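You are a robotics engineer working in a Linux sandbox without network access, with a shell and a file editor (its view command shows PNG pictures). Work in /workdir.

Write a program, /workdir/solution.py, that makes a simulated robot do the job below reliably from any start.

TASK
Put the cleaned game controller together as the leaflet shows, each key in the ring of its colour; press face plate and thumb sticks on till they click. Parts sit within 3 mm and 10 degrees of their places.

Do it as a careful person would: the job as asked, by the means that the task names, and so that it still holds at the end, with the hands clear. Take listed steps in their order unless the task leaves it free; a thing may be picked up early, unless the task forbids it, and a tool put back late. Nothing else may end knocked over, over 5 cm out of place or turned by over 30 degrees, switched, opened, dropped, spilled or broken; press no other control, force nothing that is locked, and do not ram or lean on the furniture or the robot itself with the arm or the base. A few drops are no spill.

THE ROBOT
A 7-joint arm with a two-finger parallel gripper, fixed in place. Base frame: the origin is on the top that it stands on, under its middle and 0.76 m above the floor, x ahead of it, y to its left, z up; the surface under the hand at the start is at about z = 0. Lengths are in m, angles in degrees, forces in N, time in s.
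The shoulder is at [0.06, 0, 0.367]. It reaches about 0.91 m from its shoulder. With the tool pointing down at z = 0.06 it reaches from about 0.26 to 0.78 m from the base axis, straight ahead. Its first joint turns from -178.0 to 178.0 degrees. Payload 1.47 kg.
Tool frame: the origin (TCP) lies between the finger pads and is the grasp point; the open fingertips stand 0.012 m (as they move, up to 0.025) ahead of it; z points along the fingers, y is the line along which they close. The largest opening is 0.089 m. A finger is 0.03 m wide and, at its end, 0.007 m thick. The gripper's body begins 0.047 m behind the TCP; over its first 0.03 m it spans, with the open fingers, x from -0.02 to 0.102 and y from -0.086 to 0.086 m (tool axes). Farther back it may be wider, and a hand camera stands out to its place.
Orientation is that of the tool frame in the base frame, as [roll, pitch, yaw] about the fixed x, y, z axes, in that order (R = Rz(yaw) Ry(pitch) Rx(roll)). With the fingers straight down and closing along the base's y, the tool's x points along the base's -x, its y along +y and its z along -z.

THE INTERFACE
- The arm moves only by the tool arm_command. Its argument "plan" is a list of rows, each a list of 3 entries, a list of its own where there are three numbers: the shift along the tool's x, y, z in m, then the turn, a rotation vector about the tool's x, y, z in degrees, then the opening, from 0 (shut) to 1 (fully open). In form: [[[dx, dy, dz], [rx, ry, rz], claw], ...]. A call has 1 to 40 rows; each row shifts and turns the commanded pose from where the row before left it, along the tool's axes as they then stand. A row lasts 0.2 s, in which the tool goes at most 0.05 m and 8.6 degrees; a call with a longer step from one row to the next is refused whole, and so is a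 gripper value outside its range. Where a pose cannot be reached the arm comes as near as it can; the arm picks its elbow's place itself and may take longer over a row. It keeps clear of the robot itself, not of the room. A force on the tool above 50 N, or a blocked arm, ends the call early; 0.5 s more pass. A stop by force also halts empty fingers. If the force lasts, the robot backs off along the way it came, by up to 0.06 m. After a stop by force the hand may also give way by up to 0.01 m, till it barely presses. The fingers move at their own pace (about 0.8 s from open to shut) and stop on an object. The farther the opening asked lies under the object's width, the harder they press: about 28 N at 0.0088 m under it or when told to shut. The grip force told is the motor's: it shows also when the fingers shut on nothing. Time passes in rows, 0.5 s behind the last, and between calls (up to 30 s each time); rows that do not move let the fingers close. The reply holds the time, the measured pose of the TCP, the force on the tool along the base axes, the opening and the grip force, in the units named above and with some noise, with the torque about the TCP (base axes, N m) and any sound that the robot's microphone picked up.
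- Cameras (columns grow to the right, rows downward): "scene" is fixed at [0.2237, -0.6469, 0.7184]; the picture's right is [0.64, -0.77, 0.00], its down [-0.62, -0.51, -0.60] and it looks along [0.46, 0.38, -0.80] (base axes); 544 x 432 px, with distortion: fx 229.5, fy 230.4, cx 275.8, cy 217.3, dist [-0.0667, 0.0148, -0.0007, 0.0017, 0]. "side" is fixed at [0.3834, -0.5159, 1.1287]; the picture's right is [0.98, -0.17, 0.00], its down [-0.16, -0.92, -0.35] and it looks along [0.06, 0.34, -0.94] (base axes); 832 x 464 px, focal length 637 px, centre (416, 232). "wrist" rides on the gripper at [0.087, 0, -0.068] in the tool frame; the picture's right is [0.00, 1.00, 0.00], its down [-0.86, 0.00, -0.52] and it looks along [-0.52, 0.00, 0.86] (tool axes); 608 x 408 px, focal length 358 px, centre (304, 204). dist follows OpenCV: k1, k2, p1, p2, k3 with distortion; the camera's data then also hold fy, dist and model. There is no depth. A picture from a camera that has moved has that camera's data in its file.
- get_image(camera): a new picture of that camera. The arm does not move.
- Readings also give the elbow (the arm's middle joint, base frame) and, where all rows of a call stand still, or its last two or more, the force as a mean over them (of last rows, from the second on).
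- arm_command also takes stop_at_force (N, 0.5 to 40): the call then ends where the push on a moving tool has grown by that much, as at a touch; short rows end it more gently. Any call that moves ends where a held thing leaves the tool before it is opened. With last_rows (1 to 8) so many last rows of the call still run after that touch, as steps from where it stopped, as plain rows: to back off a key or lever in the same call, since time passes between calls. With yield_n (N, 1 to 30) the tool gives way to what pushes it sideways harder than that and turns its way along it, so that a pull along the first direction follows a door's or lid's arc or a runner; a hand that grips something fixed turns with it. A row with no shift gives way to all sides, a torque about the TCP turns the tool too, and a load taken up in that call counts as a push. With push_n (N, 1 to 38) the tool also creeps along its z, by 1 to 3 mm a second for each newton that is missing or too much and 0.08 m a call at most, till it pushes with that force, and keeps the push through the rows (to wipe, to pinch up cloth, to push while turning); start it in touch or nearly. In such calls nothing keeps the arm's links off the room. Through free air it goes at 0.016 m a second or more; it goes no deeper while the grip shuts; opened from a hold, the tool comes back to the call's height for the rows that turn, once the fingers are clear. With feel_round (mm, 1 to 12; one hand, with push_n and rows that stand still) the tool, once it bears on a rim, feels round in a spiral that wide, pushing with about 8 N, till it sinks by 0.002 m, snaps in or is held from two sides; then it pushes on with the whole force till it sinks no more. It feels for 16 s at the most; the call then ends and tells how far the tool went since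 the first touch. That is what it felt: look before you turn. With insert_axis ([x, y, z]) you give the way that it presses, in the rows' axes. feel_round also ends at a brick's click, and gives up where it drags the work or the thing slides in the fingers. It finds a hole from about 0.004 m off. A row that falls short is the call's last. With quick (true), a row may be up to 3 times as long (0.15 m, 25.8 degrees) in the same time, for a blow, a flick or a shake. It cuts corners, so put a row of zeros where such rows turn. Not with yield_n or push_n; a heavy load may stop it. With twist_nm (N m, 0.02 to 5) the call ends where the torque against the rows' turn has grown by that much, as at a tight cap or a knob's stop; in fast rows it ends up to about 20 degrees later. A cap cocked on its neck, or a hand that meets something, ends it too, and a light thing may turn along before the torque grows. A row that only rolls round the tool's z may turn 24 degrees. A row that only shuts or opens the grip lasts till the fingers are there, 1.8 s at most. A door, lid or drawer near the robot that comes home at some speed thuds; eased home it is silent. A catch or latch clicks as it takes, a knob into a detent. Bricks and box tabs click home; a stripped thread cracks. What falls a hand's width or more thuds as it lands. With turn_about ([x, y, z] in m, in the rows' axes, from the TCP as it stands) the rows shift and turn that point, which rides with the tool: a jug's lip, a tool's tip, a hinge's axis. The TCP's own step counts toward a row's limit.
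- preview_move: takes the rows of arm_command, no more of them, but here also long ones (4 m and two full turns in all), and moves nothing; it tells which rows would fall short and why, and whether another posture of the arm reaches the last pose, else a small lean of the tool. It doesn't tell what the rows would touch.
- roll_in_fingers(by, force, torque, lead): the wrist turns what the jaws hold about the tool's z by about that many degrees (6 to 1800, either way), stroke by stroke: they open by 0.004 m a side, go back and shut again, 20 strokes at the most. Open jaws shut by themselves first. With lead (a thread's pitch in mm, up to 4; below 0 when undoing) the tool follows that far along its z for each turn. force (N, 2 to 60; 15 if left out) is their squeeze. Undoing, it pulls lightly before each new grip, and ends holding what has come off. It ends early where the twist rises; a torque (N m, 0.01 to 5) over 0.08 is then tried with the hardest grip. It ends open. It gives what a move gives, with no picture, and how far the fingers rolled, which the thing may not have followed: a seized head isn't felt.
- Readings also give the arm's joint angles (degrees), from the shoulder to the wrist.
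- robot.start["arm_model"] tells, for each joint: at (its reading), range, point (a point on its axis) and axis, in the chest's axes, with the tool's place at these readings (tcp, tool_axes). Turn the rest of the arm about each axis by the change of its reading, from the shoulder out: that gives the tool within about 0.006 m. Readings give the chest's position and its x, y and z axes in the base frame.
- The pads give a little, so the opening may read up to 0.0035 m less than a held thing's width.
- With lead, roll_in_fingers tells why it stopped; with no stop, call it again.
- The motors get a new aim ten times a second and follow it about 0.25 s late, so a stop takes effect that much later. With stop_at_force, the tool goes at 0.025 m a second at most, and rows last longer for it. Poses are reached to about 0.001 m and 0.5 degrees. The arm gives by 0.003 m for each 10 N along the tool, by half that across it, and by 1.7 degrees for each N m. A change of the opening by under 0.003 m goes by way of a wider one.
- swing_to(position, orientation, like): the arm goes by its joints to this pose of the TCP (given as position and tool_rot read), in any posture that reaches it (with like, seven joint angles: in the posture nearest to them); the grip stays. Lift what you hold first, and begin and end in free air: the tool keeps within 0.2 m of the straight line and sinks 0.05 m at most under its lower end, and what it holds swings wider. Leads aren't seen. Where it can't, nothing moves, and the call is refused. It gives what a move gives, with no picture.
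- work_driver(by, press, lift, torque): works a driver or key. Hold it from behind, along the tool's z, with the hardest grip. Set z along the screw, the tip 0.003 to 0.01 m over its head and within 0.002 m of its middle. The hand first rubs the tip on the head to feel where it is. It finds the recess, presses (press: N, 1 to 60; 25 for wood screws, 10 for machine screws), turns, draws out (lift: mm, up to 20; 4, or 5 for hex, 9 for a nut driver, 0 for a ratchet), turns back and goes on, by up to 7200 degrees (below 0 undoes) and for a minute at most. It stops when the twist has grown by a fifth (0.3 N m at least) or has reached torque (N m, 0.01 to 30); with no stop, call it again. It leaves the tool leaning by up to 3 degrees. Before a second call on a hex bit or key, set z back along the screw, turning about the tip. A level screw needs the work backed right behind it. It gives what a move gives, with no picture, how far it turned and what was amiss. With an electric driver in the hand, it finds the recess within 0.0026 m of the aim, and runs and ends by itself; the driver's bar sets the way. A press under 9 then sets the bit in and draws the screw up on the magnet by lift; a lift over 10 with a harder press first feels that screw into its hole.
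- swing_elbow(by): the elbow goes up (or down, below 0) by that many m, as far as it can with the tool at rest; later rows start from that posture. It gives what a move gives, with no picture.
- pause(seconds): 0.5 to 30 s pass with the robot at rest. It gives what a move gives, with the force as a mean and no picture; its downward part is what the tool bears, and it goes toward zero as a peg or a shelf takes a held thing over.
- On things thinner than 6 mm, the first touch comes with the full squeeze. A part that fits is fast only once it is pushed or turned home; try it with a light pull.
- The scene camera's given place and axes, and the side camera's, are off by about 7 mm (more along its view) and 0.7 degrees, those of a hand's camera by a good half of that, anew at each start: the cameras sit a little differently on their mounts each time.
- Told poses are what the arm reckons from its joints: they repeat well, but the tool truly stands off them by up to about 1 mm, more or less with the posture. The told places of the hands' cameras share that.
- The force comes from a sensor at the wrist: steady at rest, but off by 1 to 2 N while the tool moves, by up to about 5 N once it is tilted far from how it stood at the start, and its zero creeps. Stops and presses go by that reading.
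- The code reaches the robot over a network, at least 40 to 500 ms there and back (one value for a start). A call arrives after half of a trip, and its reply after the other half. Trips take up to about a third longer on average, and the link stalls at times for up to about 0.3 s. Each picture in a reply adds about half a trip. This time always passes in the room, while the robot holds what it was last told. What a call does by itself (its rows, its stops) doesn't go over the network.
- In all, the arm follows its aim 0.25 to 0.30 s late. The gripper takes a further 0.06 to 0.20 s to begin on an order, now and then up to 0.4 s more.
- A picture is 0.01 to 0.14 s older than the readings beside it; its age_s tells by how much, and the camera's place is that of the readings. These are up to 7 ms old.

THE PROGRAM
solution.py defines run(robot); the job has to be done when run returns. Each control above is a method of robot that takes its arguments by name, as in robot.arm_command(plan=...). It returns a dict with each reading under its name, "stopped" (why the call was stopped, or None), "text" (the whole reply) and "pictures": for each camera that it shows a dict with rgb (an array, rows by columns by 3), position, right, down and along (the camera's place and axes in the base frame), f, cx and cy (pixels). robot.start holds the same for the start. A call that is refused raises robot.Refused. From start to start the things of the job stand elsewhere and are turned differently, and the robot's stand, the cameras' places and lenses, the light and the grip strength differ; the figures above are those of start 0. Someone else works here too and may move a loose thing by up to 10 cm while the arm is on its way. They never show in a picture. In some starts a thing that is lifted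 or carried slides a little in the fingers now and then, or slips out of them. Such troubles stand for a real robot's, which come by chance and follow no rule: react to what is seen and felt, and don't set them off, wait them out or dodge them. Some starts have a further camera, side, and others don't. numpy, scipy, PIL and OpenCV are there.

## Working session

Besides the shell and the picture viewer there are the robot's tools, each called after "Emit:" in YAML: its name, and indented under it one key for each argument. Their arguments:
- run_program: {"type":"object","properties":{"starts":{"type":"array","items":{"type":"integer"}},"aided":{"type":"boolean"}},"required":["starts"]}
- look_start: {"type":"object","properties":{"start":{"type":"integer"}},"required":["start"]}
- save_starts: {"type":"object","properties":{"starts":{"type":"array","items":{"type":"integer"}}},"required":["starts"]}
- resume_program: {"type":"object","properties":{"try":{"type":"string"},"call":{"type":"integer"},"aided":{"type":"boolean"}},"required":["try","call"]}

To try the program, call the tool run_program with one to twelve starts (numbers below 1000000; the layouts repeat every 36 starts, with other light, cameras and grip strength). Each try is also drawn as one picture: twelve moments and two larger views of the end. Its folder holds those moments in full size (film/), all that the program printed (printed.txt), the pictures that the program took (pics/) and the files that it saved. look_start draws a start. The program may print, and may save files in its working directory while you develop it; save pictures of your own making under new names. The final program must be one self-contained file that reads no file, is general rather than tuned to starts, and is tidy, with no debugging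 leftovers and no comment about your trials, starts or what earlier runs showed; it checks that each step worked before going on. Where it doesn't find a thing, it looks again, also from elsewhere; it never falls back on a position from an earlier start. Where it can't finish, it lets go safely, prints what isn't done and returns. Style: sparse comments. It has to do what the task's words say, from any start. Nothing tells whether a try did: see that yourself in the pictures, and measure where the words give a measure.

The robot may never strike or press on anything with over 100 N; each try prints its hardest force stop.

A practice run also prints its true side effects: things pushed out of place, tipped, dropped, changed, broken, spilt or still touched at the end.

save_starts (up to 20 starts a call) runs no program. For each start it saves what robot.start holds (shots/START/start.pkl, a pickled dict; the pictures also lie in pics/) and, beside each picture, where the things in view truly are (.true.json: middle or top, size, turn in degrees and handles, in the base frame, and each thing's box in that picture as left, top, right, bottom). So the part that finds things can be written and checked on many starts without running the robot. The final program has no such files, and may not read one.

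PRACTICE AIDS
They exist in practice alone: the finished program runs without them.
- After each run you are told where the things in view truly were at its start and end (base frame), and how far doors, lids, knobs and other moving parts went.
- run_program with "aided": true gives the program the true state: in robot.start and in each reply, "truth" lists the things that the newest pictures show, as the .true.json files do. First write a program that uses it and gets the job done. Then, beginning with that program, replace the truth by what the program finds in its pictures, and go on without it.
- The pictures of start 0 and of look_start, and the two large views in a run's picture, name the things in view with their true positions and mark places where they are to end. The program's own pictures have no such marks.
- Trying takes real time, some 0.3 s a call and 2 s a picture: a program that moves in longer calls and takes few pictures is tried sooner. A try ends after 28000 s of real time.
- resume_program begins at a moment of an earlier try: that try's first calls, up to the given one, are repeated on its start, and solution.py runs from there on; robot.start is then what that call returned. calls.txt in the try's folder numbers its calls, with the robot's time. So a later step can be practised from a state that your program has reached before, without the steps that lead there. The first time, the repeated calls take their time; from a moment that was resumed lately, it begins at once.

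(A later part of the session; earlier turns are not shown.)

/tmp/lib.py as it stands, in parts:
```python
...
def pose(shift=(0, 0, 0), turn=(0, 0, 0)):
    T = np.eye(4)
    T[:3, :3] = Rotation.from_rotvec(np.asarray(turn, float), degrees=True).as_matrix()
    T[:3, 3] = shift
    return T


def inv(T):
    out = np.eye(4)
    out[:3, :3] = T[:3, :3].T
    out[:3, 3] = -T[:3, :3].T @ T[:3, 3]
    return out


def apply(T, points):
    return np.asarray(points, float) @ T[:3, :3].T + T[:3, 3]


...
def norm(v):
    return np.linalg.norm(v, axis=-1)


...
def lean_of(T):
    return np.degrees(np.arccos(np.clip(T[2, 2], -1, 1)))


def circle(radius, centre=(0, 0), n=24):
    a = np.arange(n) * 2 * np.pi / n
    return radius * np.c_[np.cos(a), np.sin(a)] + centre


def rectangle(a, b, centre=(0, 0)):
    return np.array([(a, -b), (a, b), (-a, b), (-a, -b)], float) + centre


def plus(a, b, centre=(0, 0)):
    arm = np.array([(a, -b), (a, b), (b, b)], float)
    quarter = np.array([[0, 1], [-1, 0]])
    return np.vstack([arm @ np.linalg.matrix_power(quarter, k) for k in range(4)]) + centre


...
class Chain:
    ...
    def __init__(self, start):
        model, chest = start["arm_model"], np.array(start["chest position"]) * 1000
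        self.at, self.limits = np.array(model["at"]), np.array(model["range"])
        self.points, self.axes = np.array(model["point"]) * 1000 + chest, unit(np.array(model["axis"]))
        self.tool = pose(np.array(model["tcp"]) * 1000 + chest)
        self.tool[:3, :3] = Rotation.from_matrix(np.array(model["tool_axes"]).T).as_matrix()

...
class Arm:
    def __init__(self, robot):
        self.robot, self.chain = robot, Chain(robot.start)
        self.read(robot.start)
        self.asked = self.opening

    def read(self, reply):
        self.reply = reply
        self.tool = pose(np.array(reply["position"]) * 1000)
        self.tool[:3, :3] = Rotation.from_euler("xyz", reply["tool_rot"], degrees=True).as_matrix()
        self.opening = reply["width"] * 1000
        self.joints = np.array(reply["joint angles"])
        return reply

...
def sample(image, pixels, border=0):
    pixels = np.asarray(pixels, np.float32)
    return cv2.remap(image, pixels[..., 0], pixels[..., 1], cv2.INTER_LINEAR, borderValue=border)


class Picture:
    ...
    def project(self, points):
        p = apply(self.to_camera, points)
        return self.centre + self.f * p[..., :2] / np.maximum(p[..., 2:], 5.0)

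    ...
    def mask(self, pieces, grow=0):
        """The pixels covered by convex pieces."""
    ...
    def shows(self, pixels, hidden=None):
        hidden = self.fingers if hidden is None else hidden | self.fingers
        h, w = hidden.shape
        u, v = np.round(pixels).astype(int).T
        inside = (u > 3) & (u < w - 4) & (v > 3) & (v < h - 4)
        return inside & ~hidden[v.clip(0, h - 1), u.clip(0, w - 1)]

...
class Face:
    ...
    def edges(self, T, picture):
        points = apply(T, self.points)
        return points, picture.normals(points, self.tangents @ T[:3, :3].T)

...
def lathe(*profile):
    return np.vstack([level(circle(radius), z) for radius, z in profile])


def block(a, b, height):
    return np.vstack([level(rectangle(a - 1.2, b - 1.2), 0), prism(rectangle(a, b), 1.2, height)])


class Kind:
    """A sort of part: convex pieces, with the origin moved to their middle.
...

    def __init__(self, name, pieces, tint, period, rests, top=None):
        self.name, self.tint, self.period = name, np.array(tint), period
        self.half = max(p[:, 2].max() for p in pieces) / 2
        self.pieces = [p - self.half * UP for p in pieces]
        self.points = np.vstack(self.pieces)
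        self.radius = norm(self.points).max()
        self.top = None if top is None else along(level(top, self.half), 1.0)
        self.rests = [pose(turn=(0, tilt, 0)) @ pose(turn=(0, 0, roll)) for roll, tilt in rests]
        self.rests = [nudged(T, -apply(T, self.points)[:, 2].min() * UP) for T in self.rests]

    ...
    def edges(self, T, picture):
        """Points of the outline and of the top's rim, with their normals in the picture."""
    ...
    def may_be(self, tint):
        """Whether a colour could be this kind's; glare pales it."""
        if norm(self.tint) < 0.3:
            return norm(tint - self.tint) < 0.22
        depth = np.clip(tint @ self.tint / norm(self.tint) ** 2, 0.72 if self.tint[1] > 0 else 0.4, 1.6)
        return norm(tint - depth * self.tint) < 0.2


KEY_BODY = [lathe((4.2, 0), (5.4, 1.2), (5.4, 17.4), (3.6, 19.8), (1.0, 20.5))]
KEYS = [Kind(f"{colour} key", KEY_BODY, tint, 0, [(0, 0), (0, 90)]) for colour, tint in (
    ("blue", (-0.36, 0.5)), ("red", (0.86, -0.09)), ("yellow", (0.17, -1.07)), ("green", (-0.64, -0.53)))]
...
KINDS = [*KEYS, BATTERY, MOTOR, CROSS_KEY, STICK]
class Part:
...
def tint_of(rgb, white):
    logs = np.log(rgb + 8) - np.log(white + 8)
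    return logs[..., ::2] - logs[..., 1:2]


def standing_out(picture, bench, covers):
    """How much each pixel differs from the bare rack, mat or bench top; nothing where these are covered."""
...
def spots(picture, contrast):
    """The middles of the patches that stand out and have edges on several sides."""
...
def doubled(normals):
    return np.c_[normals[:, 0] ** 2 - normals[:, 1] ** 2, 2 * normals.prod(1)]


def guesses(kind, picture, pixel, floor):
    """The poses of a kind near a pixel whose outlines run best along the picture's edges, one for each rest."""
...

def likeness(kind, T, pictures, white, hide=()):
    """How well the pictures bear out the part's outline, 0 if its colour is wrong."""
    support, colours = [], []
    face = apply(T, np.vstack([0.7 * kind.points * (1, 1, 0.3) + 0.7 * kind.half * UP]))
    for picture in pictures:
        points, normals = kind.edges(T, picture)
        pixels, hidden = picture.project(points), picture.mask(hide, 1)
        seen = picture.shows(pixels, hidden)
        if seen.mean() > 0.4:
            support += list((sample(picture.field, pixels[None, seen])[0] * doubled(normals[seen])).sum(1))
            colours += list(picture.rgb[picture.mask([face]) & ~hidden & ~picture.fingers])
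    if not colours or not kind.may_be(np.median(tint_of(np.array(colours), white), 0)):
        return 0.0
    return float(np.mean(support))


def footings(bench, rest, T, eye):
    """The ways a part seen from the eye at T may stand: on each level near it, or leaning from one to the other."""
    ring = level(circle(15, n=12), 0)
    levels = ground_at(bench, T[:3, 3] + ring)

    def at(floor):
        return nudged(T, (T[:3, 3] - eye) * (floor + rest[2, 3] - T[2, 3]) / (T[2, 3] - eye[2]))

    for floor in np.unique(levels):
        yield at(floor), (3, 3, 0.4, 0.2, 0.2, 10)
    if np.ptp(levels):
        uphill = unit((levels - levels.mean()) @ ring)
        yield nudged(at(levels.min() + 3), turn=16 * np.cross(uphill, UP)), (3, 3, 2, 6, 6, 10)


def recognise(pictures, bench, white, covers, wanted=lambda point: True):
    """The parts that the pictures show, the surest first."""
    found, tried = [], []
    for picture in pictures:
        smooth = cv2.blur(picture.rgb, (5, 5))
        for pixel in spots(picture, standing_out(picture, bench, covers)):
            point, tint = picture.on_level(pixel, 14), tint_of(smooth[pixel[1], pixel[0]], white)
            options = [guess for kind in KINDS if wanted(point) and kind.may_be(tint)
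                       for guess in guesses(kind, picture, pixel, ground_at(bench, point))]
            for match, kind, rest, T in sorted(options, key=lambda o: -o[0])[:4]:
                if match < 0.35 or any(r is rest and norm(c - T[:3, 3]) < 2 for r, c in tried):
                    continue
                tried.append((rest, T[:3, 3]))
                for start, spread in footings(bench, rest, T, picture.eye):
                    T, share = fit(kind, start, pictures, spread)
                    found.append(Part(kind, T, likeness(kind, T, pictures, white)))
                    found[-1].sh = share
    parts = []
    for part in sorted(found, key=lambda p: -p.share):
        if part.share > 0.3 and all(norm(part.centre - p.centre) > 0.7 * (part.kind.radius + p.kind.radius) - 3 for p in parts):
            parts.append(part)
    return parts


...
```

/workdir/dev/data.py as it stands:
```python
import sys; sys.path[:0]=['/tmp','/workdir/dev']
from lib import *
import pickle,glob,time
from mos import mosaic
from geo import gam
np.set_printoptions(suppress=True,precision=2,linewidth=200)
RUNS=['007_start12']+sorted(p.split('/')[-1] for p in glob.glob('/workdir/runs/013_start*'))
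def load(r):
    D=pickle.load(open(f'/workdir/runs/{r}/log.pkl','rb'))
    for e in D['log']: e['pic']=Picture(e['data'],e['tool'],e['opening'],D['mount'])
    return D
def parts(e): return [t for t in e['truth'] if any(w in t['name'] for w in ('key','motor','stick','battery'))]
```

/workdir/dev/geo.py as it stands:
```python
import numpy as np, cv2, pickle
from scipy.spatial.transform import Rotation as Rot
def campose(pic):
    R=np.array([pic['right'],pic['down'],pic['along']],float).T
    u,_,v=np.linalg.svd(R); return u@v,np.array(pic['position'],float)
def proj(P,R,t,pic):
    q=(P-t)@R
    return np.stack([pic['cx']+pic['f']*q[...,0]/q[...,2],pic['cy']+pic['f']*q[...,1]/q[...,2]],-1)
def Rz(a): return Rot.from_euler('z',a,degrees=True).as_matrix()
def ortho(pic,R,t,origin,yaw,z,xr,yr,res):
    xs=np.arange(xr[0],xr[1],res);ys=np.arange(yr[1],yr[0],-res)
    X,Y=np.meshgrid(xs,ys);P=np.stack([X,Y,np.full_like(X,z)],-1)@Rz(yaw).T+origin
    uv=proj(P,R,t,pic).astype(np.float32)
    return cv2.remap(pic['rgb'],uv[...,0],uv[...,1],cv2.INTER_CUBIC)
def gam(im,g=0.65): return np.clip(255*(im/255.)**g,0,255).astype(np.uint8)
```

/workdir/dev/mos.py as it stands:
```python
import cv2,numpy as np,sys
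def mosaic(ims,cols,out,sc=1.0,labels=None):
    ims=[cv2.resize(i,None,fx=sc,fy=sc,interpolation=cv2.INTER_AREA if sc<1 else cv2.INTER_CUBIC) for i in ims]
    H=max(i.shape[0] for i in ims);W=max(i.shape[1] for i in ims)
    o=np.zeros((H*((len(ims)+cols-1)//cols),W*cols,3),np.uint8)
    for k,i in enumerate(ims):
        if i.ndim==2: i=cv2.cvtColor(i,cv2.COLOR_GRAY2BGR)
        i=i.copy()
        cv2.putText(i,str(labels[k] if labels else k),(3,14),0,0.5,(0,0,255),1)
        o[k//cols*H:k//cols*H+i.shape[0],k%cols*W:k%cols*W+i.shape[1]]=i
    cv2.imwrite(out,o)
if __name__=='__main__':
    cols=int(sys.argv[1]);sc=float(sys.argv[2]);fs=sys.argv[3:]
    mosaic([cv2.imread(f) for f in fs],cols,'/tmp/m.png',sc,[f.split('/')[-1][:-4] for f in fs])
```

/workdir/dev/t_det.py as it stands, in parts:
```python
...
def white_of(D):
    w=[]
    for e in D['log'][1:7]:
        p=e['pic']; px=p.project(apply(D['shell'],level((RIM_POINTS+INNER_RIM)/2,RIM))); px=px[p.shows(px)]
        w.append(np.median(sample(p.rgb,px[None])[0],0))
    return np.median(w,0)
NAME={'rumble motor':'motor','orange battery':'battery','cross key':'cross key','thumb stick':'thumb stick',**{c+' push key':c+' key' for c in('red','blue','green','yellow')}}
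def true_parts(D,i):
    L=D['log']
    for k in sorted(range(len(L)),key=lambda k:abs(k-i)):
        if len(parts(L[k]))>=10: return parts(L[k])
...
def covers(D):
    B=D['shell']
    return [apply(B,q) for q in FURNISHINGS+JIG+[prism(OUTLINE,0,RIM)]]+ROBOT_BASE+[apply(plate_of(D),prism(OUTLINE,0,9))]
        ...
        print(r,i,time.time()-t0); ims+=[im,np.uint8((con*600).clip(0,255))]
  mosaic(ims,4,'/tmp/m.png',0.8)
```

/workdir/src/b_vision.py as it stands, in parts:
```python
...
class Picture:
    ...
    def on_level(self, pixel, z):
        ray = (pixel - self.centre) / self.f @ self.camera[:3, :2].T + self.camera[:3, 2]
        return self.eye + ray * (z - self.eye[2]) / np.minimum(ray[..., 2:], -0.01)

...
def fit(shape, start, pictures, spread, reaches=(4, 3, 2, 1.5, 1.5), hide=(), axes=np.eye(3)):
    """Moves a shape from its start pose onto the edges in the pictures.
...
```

```bash
cd /workdir; python - <<'E'
p='/workdir/src/d_parts.py'; s=open(p).read()
a=s.index('def likeness'); b=s.index('def footings')
s=s[:a]+'''def likeness(kind, T, pictures, white):
    """How well the pictures bear out the part's outline, 0 if its colour is wrong."""
    support, colours, contrasts = [], [], []
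    for picture in pictures:
        points, normals = kind.edges(T, picture)
        pixels = picture.project(points)
        seen = picture.shows(pixels)
        if seen.mean() > 0.4:
            support += list((sample(picture.field, pixels[None, seen])[0] * doubled(normals[seen])).sum(1))
            inside = picture.mask([apply(T, 0.9 * p) for p in kind.pieces]) & ~picture.fingers
            colours += list(picture.rgb[inside])
            contrasts += list(picture.contrast[inside])
    if not colours:
        return 0.0, np.zeros(5)
    tint = np.median(tint_of(np.array(colours), white), 0)
    return float(np.mean(support)) * kind.may_be(tint), np.r_[tint, np.percentile(contrasts, [25, 50, 75])]


'''+s[b:]
s=s.replace('''    for picture in pictures:
        smooth''','''    for picture in pictures:
        picture.contrast = standing_out(picture, bench, covers)
    for picture in pictures:
        smooth''').replace("spots(picture, standing_out(picture, bench, covers))","spots(picture, picture.contrast)")
s=s.replace('''found.append(Part(kind, T, likeness(kind, T, pictures, white)))''','''like, feat = likeness(kind, T, pictures, white)
                    found.append(Part(kind, T, like - 0.06 * (rest is not kind.rests[0])))
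                    found[-1].feat = feat''')
open(p,'w').write(s)
E
cat src/[a-z]_*.py > /tmp/lib.py
cat > dev/t_rec.py <<'E'
from t_det import *
import multiprocessing as mp
cv2.setNumThreads(1)
def judge(D,P,T,near,tag):
    rows=[]; hit=set()
    for p in P:
        d=[norm(p.centre-np.array(t['centre'])*1000) for t in T]; k=int(np.argmin(d)); t=T[k]
        same=d[k]<9 and NAME[t['name']]==p.kind.name
        ok=same and d[k]<2.5 and abs(lean_of(p.pose)-t['tilt'])<5
        if same: hit.add(k)
        rows.append(dict(tag=tag,kind=p.kind.name,state='ok' if ok else 'pose' if same else 'kind' if d[k]<12 else 'false',share=p.share,sh=getattr(p,'sh',0),feat=getattr(p,'feat',0),at=apply(inv(D['shell']),p.centre).round(),d=d[k],lean=lean_of(p.pose),true=(t['name'],t['tilt']),off=norm(p.centre-near) if near is not None else 0,pose=p.pose))
    for k,t in enumerate(T):
        c=np.array(t['centre'])*1000
        if k not in hit and (near is None or norm(c-near)<3): rows.append(dict(tag=tag,kind=NAME[t['name']],state='missed',share=0,sh=0,feat=np.zeros(5),at=apply(inv(D['shell']),c).round(),d=0,lean=0,true=(t['name'],t['tilt']),off=0,pose=pose(c)))
    return rows
def one(r):
    D=load(r); white=white_of(D); C=covers(D); L=D['log']; rows=[]
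    if 'survey' in sys.argv: rows+=judge(D,recognise([e['pic'] for e in L[7:11]],D['shell'],white,C),true_parts(D,10),None,(r,7))
    if 'close' in sys.argv:
        for i in range(11,len(L)-1):
            if L[i]['tag']==L[i+1]['tag'] and 'plate' not in L[i]['tag'][1]:
                c=np.array(L[i]['tag'][2])*1000
                rows+=judge(D,recognise([L[i]['pic'],L[i+1]['pic']],D['shell'],white,C,lambda p:norm((p-c)[:2])<45),true_parts(D,i+1),c,(r,i))
    return rows
if __name__=='__main__':
    rows=sum(mp.Pool(2).map(one,[a for a in sys.argv[1:] if '_start' in a] or RUNS,1),[]); pickle.dump(rows,open('/tmp/rows.pkl','wb'))
E
cat > dev/t_rows.py <<'E'
from data import *
rows=pickle.load(open('/tmp/rows.pkl','rb'))
thr=float(sys.argv[1]) if sys.argv[1:] else 0.4
for mode in ('survey','close'):
  R=[r for r in rows if (r['tag'][1]==7)==(mode=='survey')]
  if not R: continue
  print('==',mode)
  for k in sorted({r['kind'] for r in R}):
    for st in ('ok','false'):
        S=[r for r in R if r['kind']==k and r['state']==st]
        if S: print(f'{k[:6]:6} {st:5} {len(S):3}',' '.join(str(np.percentile(v,[0,10,90,100]).round(2)) for v in np.array([np.r_[r['share'],r['feat']] for r in S]).T))
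  for r in R:
    if r['state'] in('missed',) or r['state'] in('pose','kind') and r['off']<45 or r['state']=='false' and r['share']>thr: print(r['tag'],r['kind'],r['state'],round(r['share'],2),r['at'],'d%.1f lean%.0f off%.0f'%(r['d'],r['lean'],r['off']),r['true'] if r['state']!='false' else '')
E
cd dev; export OMP_NUM_THREADS=1 OPENBLAS_NUM_THREADS=1; time python t_rec.py survey close; python t_rows.py 0.55
```

```text
== survey
batter ok     13 [0.75 0.78 0.87 0.89] [0.34 0.39 0.45 0.46] [-1.1  -1.08 -0.72 -0.47] [0.3  0.69 1.   1.  ] [0.51 0.82 1.   1.  ] [0.99 1.   1.   1.  ]
batter false  21 [0.31 0.35 0.48 0.51] [0.05 0.07 0.08 0.09] [-0.2  -0.19 -0.17 -0.16] [0.   0.   0.06 0.16] [0.   0.02 0.15 0.18] [0.03 0.06 0.17 0.2 ]
blue k ok     10 [0.56 0.69 0.87 0.89] [-0.41 -0.4  -0.24 -0.24] [0.36 0.38 0.5  0.5 ] [0.25 0.26 0.68 0.7 ] [0.31 0.36 0.81 0.82] [0.35 0.46 0.86 0.88]
blue k false  89 [0.3  0.33 0.5  0.67] [-0.33 -0.3  -0.18 -0.16] [0.19 0.21 0.25 0.29] [0.   0.   0.14 0.2 ] [0.   0.07 0.18 0.21] [0.   0.12 0.22 0.26]
cross  ok     12 [0.42 0.42 0.57 0.58] [-0.11 -0.1  -0.06 -0.04] [0.13 0.16 0.19 0.19] [0.23 0.24 0.31 0.32] [0.28 0.29 0.36 0.38] [0.32 0.32 0.38 0.39]
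cross  false  11 [0.3  0.32 0.5  0.6 ] [-0.22 -0.18  0.02  0.05] [-0.1  -0.01  0.18  0.22] [0.   0.   0.1  0.44] [0.   0.   0.39 0.49] [0.   0.1  0.49 0.5 ]
green  ok     13 [0.65 0.69 0.86 0.9 ] [-0.72 -0.69 -0.52 -0.49] [-0.55 -0.54 -0.45 -0.41] [0.53 0.59 0.76 0.78] [0.67 0.75 0.91 0.93] [0.82 0.84 1.   1.  ]
motor  ok     24 [0.43 0.46 0.73 0.94] [-0.01 -0.01  0.02  0.03] [-0.06 -0.06  0.02  0.03] [0.09 0.14 0.41 0.55] [0.11 0.17 0.51 0.56] [0.13 0.2  0.55 0.57]
motor  false  19 [0.3  0.3  0.53 0.58] [0.01 0.02 0.07 0.08] [-0.18 -0.18 -0.01  0.  ] [0.   0.   0.17 0.51] [0.   0.03 0.25 0.52] [0.   0.05 0.37 0.52]
red ke ok     13 [0.73 0.76 0.9  0.92] [0.64 0.72 0.92 0.94] [-0.16 -0.15 -0.03 -0.01] [0.56 0.59 1.   1.  ] [0.72 0.8  1.   1.  ] [0.8  0.92 1.   1.  ]
thumb  ok     23 [0.51 0.58 0.9  0.92] [-0.1  -0.1  -0.03 -0.  ] [0.07 0.09 0.19 0.2 ] [0.1  0.26 0.38 0.4 ] [0.27 0.29 0.41 0.48] [0.29 0.33 0.45 0.5 ]
thumb  false   4 [0.31 0.31 0.35 0.36] [-0.03 -0.03  0.02  0.02] [-0.01 -0.01  0.08  0.08] [0.02 0.03 0.08 0.08] [0.04 0.05 0.14 0.15] [0.15 0.16 0.24 0.26]
yellow ok     11 [0.74 0.76 0.89 0.9 ] [0.14 0.14 0.16 0.17] [-1.07 -1.   -0.82 -0.8 ] [0.56 0.56 1.   1.  ] [0.75 0.77 1.   1.  ] [0.91 0.96 1.   1.  ]
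yellow false   1 [0.48 0.48 0.48 0.48] [0.29 0.29 0.29 0.29] [-0.71 -0.71 -0.71 -0.71] [0.49 0.49 0.49 0.49] [0.6 0.6 0.6 0.6] [0.7 0.7 0.7 0.7]
('007_start12', 7) thumb stick kind 0.62 [ 240. -173.    6.] d6.6 lean0 off0 ('rumble motor', 0)
('007_start12', 7) motor missed 0 [ 242. -176.    1.] d0.0 lean0 off0 ('rumble motor', 0)
('013_start10', 7) yellow key pose 0.89 [206. 112.   4.] d5.3 lean0 off0 ('yellow push key', 0)
('013_start10', 7) blue key pose 0.35 [203.  25.   5.] d4.1 lean90 off0 ('blue push key', 0)
('013_start13', 7) thumb stick pose 0.64 [199. 110.   7.] d5.1 lean0 off0 ('thumb stick', 0)
('013_start13', 7) yellow key pose 0.32 [ 259. -159.    4.] d3.6 lean0 off0 ('yellow push key', 0)
('013_start2', 7) blue key false 0.67 [127. -57.  12.] d96.0 lean21 off0 
('013_start2', 7) blue key pose 0.66 [-121.  106.    4.] d5.6 lean0 off0 ('blue push key', 0)
('013_start2', 7) blue key false 0.56 [164. -57.  12.] d74.1 lean19 off0 
('013_start22', 7) thumb stick pose 0.72 [258.  37.   6.] d5.1 lean0 off0 ('thumb stick', 0)
('013_start23', 7) thumb stick pose 0.74 [211. 109.   7.] d5.5 lean0 off0 ('thumb stick', 0)
('013_start23', 7) cross key false 0.6 [-158.   18.   10.] d293.3 lean0 off0 
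('013_start23', 7) motor false 0.56 [-267.   50.    3.] d404.0 lean13 off0 
('013_start29', 7) motor pose 0.53 [ 195. -100.    5.] d2.0 lean10 off0 ('rumble motor', 0)
('013_start35', 7) cross key pose 0.34 [224.  99.  12.] d3.3 lean90 off0 ('cross key', 0)
('013_start9', 7) blue key pose 0.59 [-129.  -76.   10.] d5.2 lean0 off0 ('blue push key', 0)
('013_start9', 7) motor false 0.58 [-118.  186.    1.] d122.7 lean0 off0 
== close
batter ok     22 [0.73 0.79 0.9  0.91] [0.31 0.39 0.45 0.46] [-1.31 -1.03 -0.55 -0.37] [0.18 0.62 1.   1.  ] [0.66 0.73 1.   1.  ] [0.83 0.86 1.   1.  ]
batter false   1 [0.49 0.49 0.49 0.49] [0.07 0.07 0.07 0.07] [-0.17 -0.17 -0.17 -0.17] [0. 0. 0. 0.] [0.13 0.13 0.13 0.13] [0.2 0.2 0.2 0.2]
blue k ok     17 [0.56 0.6  0.86 0.87] [-0.49 -0.4  -0.26 -0.25] [0.35 0.37 0.5  0.53] [0.23 0.27 0.7  0.71] [0.26 0.3  0.8  0.81] [0.29 0.4  0.86 0.89]
blue k false  28 [0.31 0.33 0.59 0.61] [-0.31 -0.29 -0.19 -0.17] [0.21 0.22 0.27 0.29] [0.04 0.04 0.13 0.17] [0.06 0.1  0.18 0.22] [0.12 0.17 0.24 0.26]
cross  ok     18 [0.44 0.53 0.68 0.71] [-0.14 -0.11 -0.06 -0.01] [0.08 0.14 0.19 0.23] [0.21 0.23 0.28 0.31] [0.27 0.28 0.36 0.37] [0.31 0.31 0.42 0.47]
cross  false   6 [0.34 0.35 0.58 0.61] [-0.04 -0.04 -0.02 -0.02] [0.05 0.05 0.07 0.08] [0.03 0.03 0.05 0.05] [0.05 0.05 0.11 0.13] [0.06 0.08 0.17 0.21]
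green  ok     18 [0.71 0.77 0.86 0.89] [-0.72 -0.66 -0.48 -0.46] [-0.53 -0.52 -0.44 -0.39] [0.   0.57 0.75 0.77] [0.   0.73 0.83 0.87] [0.8  0.82 0.91 0.98]
green  false   1 [0.32 0.32 0.32 0.32] [-0.57 -0.57 -0.57 -0.57] [-0.37 -0.37 -0.37 -0.37] [0.21 0.21 0.21 0.21] [0.75 0.75 0.75 0.75] [0.88 0.88 0.88 0.88]
motor  ok     29 [0.54 0.58 0.77 0.78] [-0.06 -0.05  0.02  0.03] [-0.1  -0.05  0.05  0.08] [0.11 0.13 0.42 0.43] [0.13 0.18 0.53 0.53] [0.18 0.22 0.57 0.58]
motor  false   5 [0.3  0.31 0.42 0.46] [-0.05 -0.04  0.05  0.05] [-0.13 -0.11  0.09  0.12] [0.02 0.02 0.27 0.41] [0.05 0.06 0.33 0.43] [0.1  0.1  0.35 0.44]
red ke ok     15 [0.71 0.79 0.89 0.92] [0.72 0.74 0.87 1.  ] [-0.15 -0.15 -0.02 -0.  ] [0.59 0.65 1.   1.  ] [0.81 0.82 1.   1.  ] [0.89 0.89 1.   1.  ]
red ke false   2 [0.34 0.36 0.47 0.48] [0.77 0.77 0.8  0.8 ] [-0.08 -0.08 -0.08 -0.08] [0.2  0.25 0.61 0.65] [0.83 0.83 0.84 0.84] [0.93 0.94 0.99 1.  ]
thumb  ok     32 [0.5  0.63 0.88 0.91] [-0.11 -0.09 -0.03 -0.  ] [0.06 0.1  0.18 0.19] [0.   0.21 0.37 0.43] [0.2  0.27 0.41 0.5 ] [0.27 0.31 0.44 0.51]
thumb  false   4 [0.37 0.39 0.59 0.62] [-0.09 -0.08 -0.05 -0.05] [0.11 0.12 0.16 0.16] [0.   0.08 0.33 0.35] [0.   0.1  0.39 0.39] [0.   0.11 0.45 0.46]
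yellow ok     20 [0.75 0.78 0.9  0.91] [0.11 0.14 0.18 0.18] [-1.31 -1.18 -0.83 -0.77] [0.   0.66 1.   1.  ] [0.84 0.88 1.   1.  ] [0.95 1.   1.   1.  ]
yellow false   1 [0.42 0.42 0.42 0.42] [0.17 0.17 0.17 0.17] [-1.31 -1.31 -1.31 -1.31] [1. 1. 1. 1.] [1. 1. 1. 1.] [1. 1. 1. 1.]
('007_start12', 23) motor kind 0.31 [ 238. -119.    2.] d11.9 lean90 off12 ('blue push key', 90)
('013_start0', 29) thumb stick false 0.62 [254.  83.   8.] d19.0 lean64 off19 
('013_start10', 21) blue key false 0.61 [164. -57.  13.] d42.7 lean14 off43 
('013_start10', 21) blue key false 0.58 [199. -57.  13.] d27.3 lean14 off27 
('013_start13', 29) blue key false 0.61 [202. -60.  12.] d39.4 lean8 off39 
('013_start18', 11) blue key false 0.57 [164. -58.  11.] d42.0 lean14 off42 
('013_start18', 21) green key pose 0.76 [268. 104.   7.] d4.3 lean8 off4 ('green push key', 0)
('013_start18', 31) blue key false 0.59 [202. -59.  10.] d29.4 lean3 off29 
('013_start2', 25) blue key kind 0.39 [249.  76.   6.] d9.8 lean90 off35 ('thumb stick', 0)
('013_start21', 17) blue key false 0.56 [240. -59.  12.] d41.6 lean16 off42 
('013_start28', 15) blue key false 0.59 [241. -59.  12.] d19.8 lean13 off40 
('013_start28', 31) blue key false 0.59 [162. -58.  14.] d39.3 lean9 off39 
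('013_start29', 28) cross key false 0.61 [232. -57.  10.] d47.9 lean97 off52 
('013_start29', 30) thumb stick pose 0.81 [ 254. -101.   12.] d0.6 lean6 off1 ('thumb stick', 0)
('013_start35', 25) cross key missed 0 [225.  98.  10.] d0.0 lean0 off0 ('cross key', 0)
real	3m7.324s
user	5m45.797s
sys	0m2.892s
```

```bash
cd /workdir; python - <<'E'
p='/workdir/src/d_parts.py'; s=open(p).read()
a=s.index('def likeness'); b=s.index('def footings')
s=s[:a]+'''def likeness(kind, T, pictures, white):
    """How well the pictures bear out a part's outline and colour, from 0 to 1."""
    support, colours, contrasts = [], [], []
    for picture in pictures:
        points, normals = kind.edges(T, picture)
        pixels = picture.project(points)
        seen = picture.shows(pixels)
        if seen.mean() > 0.4:
            support += list((sample(picture.field, pixels[None, seen])[0] * doubled(normals[seen])).sum(1))
            inside = picture.mask([apply(T, 0.9 * p) for p in kind.pieces]) & (picture.contrast > 0)
            colours += list(picture.rgb[inside])
            contrasts += list(picture.contrast[inside])
    if len(colours) < 30 or not kind.may_be(np.median(tint_of(np.array(colours), white), 0)):
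        return 0.0
    return np.mean(support) * min(1, np.median(contrasts) / kind.contrast) ** 2


'''+s[b:]
s=s.replace('''like, feat = likeness(kind, T, pictures, white)
                    found.append(Part(kind, T, like - 0.06 * (rest is not kind.rests[0])))
                    found[-1].feat = feat''','''leaning = spread[3] > 1
                    if not leaning or abs(lean_of(T) - lean_of(rest)) > 6:
                        doubt = 0.06 * (rest is not kind.rests[0]) + 0.04 * leaning
                        found.append(Part(kind, T, likeness(kind, T, pictures, white) - doubt))''')
s=s.replace("                    found[-1].sh = share\n","")
s=s.replace("def __init__(self, name, pieces, tint, period, rests, top=None):\n        self.name, self.tint, self.period = name, np.array(tint), period","def __init__(self, name, pieces, tint, contrast, period, rests, top=None):\n        self.name, self.tint, self.contrast, self.period = name, np.array(tint), contrast, period")
a=s.index('KEYS = ['); b=s.index('KINDS =')
s=s[:a]+'''KEYS = [Kind(f"{colour} key", KEY_BODY, tint, contrast, 0, [(0, 0), (0, 90)]) for colour, tint, contrast in (
    ("blue", (-0.36, 0.5), 0.28), ("red", (0.86, -0.09), 0.5), ("yellow", (0.17, -1.07), 0.5),
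    ("green", (-0.64, -0.53), 0.5))]
BATTERY = Kind("battery", [block(17.9, 9.9, 13)], (0.41, -0.84), 0.45, 180, [(0, 0), (90, 90)], rectangle(17.9, 9.9))
MOTOR = Kind("motor", [lathe((6.8, 0), (8, 1.2), (8, 11.8), (6.9, 13))], (-0.03, 0), 0.13, 0, [(0, 0), (0, 90)],
             circle(6.9))
CROSS_KEY = Kind("cross key", [block(13.2, 4.45, 20), block(4.45, 13.2, 20)], (-0.04, 0.1), 0.24, 90,
                 [(0, 0), (0, 90), (45, 90)], plus(13.2, 4.45))
STICK = Kind("thumb stick", [lathe((4.55, 0), (4.55, 17)), lathe((9.4, 17), (9.4, 24.2), (8.8, 24.9))], (-0.04, 0.1),
             0.24, 0, [(0, 0), (0, 74.5), (0, 180)])
'''+s[b:]
s=s.replace("0.72 if self.tint[1] > 0 else 0.4, 1.6)","0.9 if self.tint[1] > 0 else 0.45, 1.6)")
open(p,'w').write(s)
E
cat src/[a-z]_*.py > /tmp/lib.py
cat > dev/t_show.py <<'E'
from t_det import *
def overlay(p,P,c,sc=3,half=60):
    uv=p.project(c); im=cv2.resize(gam(cv2.getRectSubPix(np.uint8(p.rgb),(2*half+1,)*2,tuple(map(float,uv)))[...,::-1]),None,fx=sc,fy=sc,interpolation=cv2.INTER_CUBIC)
    for q in P:
        px=(p.project(q.kind.edges(q.pose,p)[0])-uv+half+0.5)*sc-0.5
        for x in px: cv2.circle(im,tuple(x.round().astype(int).tolist()),1,(0,255,0),-1)
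        cv2.putText(im,f'{q.kind.name[:5]} {q.share:.2f}',tuple(px[0].astype(int).tolist()),0,0.45,(0,0,255),1)
    return im
if __name__=='__main__':
    ims=[]
    for a in sys.argv[1:]:
        r,i=a.split(':'); i=int(i); D=load(r); L=D['log']; c=np.array(L[i]['tag'][2])*1000; pics=[L[i]['pic'],L[i+1]['pic']]
        P=recognise(pics,D['shell'],white_of(D),covers(D),lambda p:norm((p-c)[:2])<45)
        print(a,L[i]['tag'],[(p.kind.name,round(p.share,2),(p.centre-c).round(1),round(lean_of(p.pose))) for p in P])
        ims+=[overlay(p,P,c) for p in pics]
    mosaic(ims,4,'/tmp/m.png')
E
cd dev; python t_show.py 013_start35:25 013_start18:21 013_start0:29 013_start29:30 013_start2:11 013_start28:15
```

```text
013_start35:25 ('close', 'cross key', [0.613, -0.207, 0.016]) []
013_start18:21 ('close', 'green push key', [0.342, -0.52, 0.016]) [('green key', np.float64(0.74), array([ 1. , -5.3, -5.4]), 0), ('cross key', np.float64(0.6), array([-34.3,  31.5,  -0.9]), 0)]
013_start0:29 ('close', 'thumb stick', [0.571, -0.125, 0.018]) [('thumb stick', np.float64(0.75), array([-0. , -0.4,  0.4]), 0), ('thumb stick', np.float64(0.58), array([16.9, -7.6, -3.9]), 64), ('thumb stick', np.float64(0.5), array([-27.9,   6.6,  -3.9]), 75)]
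013_start29:30 ('close', 'thumb stick', [0.493, -0.368, 0.018]) [('thumb stick', np.float64(0.8), array([-0.3, -1.1,  0.2]), 0)]
013_start2:11 ('close', 'rumble motor', [0.648, -0.264, 0.013]) [('thumb stick', np.float64(0.83), array([-11.5,  52. ,   5.3]), 0), ('motor', np.float64(0.76), array([ 1.3,  0.7, -0.5]), 0)]
013_start28:15 ('close', 'orange battery', [0.533, -0.222, 0.011]) [('green key', np.float64(0.84), array([-40. , -22.7,  -1.2]), 0), ('battery', np.float64(0.77), array([ 0.4, -0.2, -1.4]), 14)]
```

View /tmp/m.png

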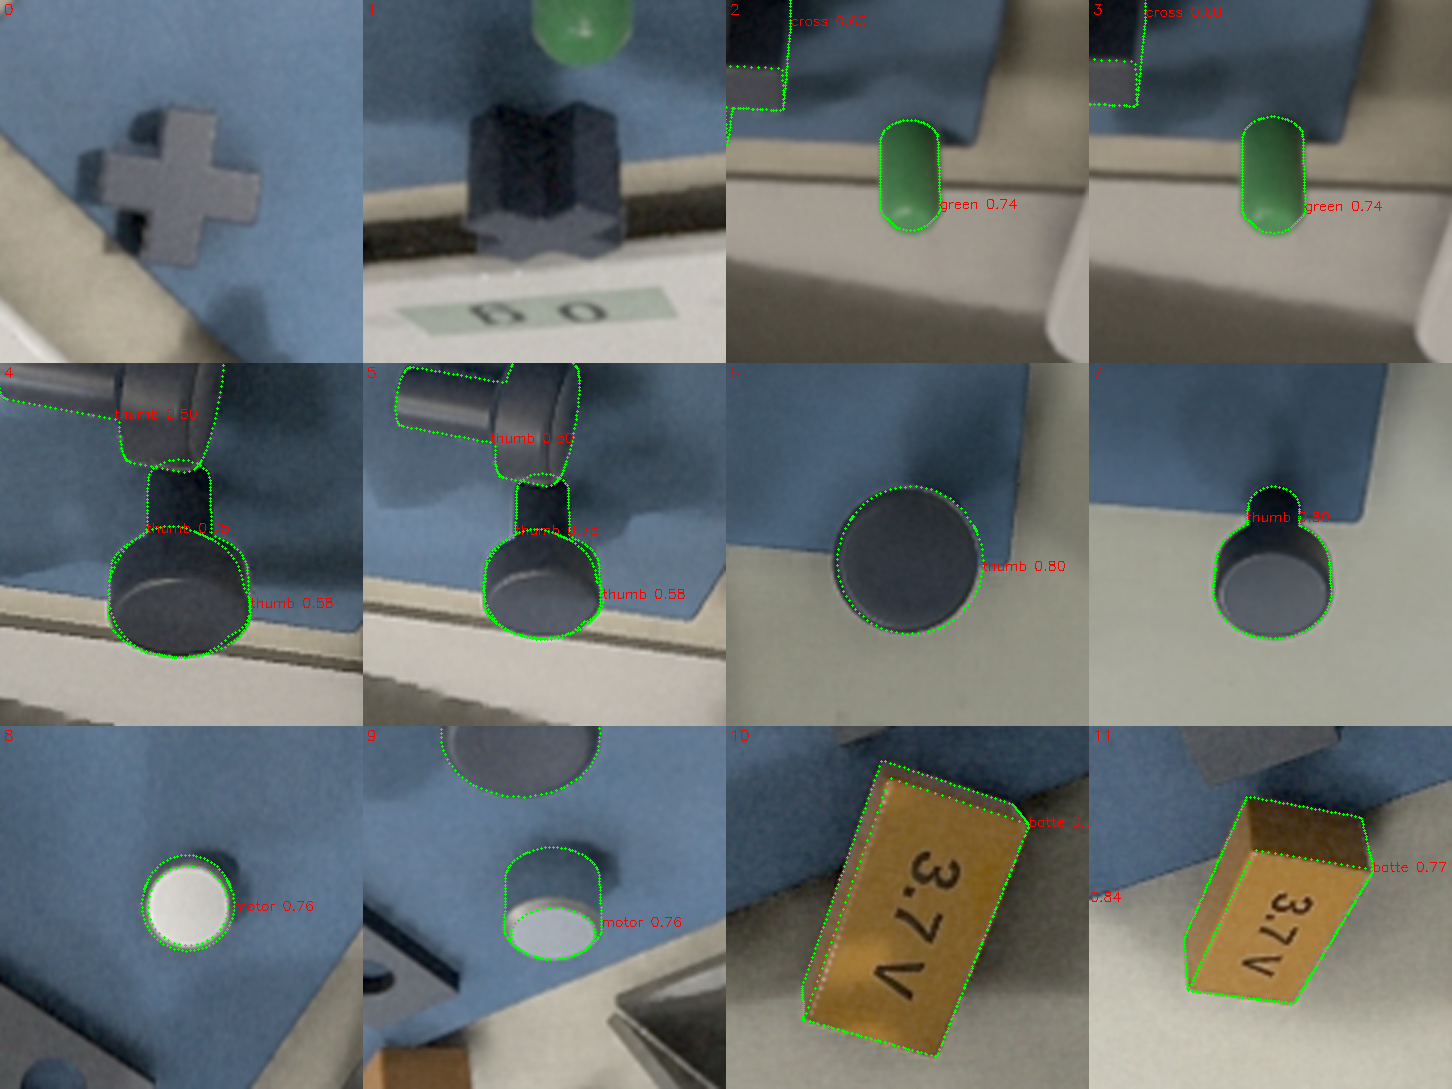

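```bash
cd /workdir/dev; cat > /tmp/v.py <<'E'
import sys; sys.path[:0]=['/workdir/dev']
from t_show import *
D=load('013_start35'); L=D['log']; i=25; c=np.array(L[i]['tag'][2])*1000; pics=[L[i]['pic'],L[i+1]['pic']]; white=white_of(D); C=covers(D); ims=[]
for p in pics:
    p.contrast=standing_out(p,D['shell'],C); ims+=[gam(p.rgb[...,::-1]),np.uint8((p.contrast*600).clip(0,255))]
for p in pics:
    for px in spots(p,p.contrast):
        pt=p.on_level(px,14)
        if norm((pt-c)[:2])<45:
            tint=tint_of(cv2.blur(p.rgb,(5,5))[px[1],px[0]],white); print(px,pt-c,tint,[k.name for k in KINDS if k.may_be(tint)])
            for m,k,r,T in guesses(CROSS_KEY,p,px,6):
                T2,sh=fit(k,T,pics,(3,3,.4,.2,.2,10)); print('   ',round(m,2),T[:3,3]-c,lean_of(T).round(),sh,likeness(k,T2,pics,white))
mosaic(ims,2,'/tmp/m.png',0.8)
E
python /tmp/v.py
```

```text
[242 186] [ 32.71 -10.35  -2.  ] [-0.12  0.13] ['motor', 'cross key', 'thumb stick']
    0.14 [18.58  4.75  0.  ] 0.0 0.44904458598726116 0.04596725057832854
    0.29 [ 22.23 -17.19   3.2 ] 90.0 0.4690721649484536 0.0
    0.57 [37.55 -1.29  2.48] 90.0 0.39464882943143814 0.0
[298 219] [ 3.22  8.07 -2.  ] [-0.03  0.12] ['motor', 'cross key', 'thumb stick']
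    0.32 [-0.17  0.31  0.  ] 0.0 0.6750392464678179 0.5375958724412978
    0.41 [17.69 19.8   3.2 ] 90.0 0.42536115569823435 0.0
    0.59 [16.71 20.52  2.48] 90.0 0.400990099009901 0.0
[325 280] [-10.86  42.31  -2.  ] [ 0.06 -0.17] ['motor']
    0.28 [-7.5  41.01  0.  ] 0.0 0.4208860759493671 0.0
    0.4 [ 3.21 34.78  3.2 ] 90.0 0.41185897435897434 0.0
    0.48 [-7.34 44.07  2.48] 90.0 0.3993453355155483 0.0
```

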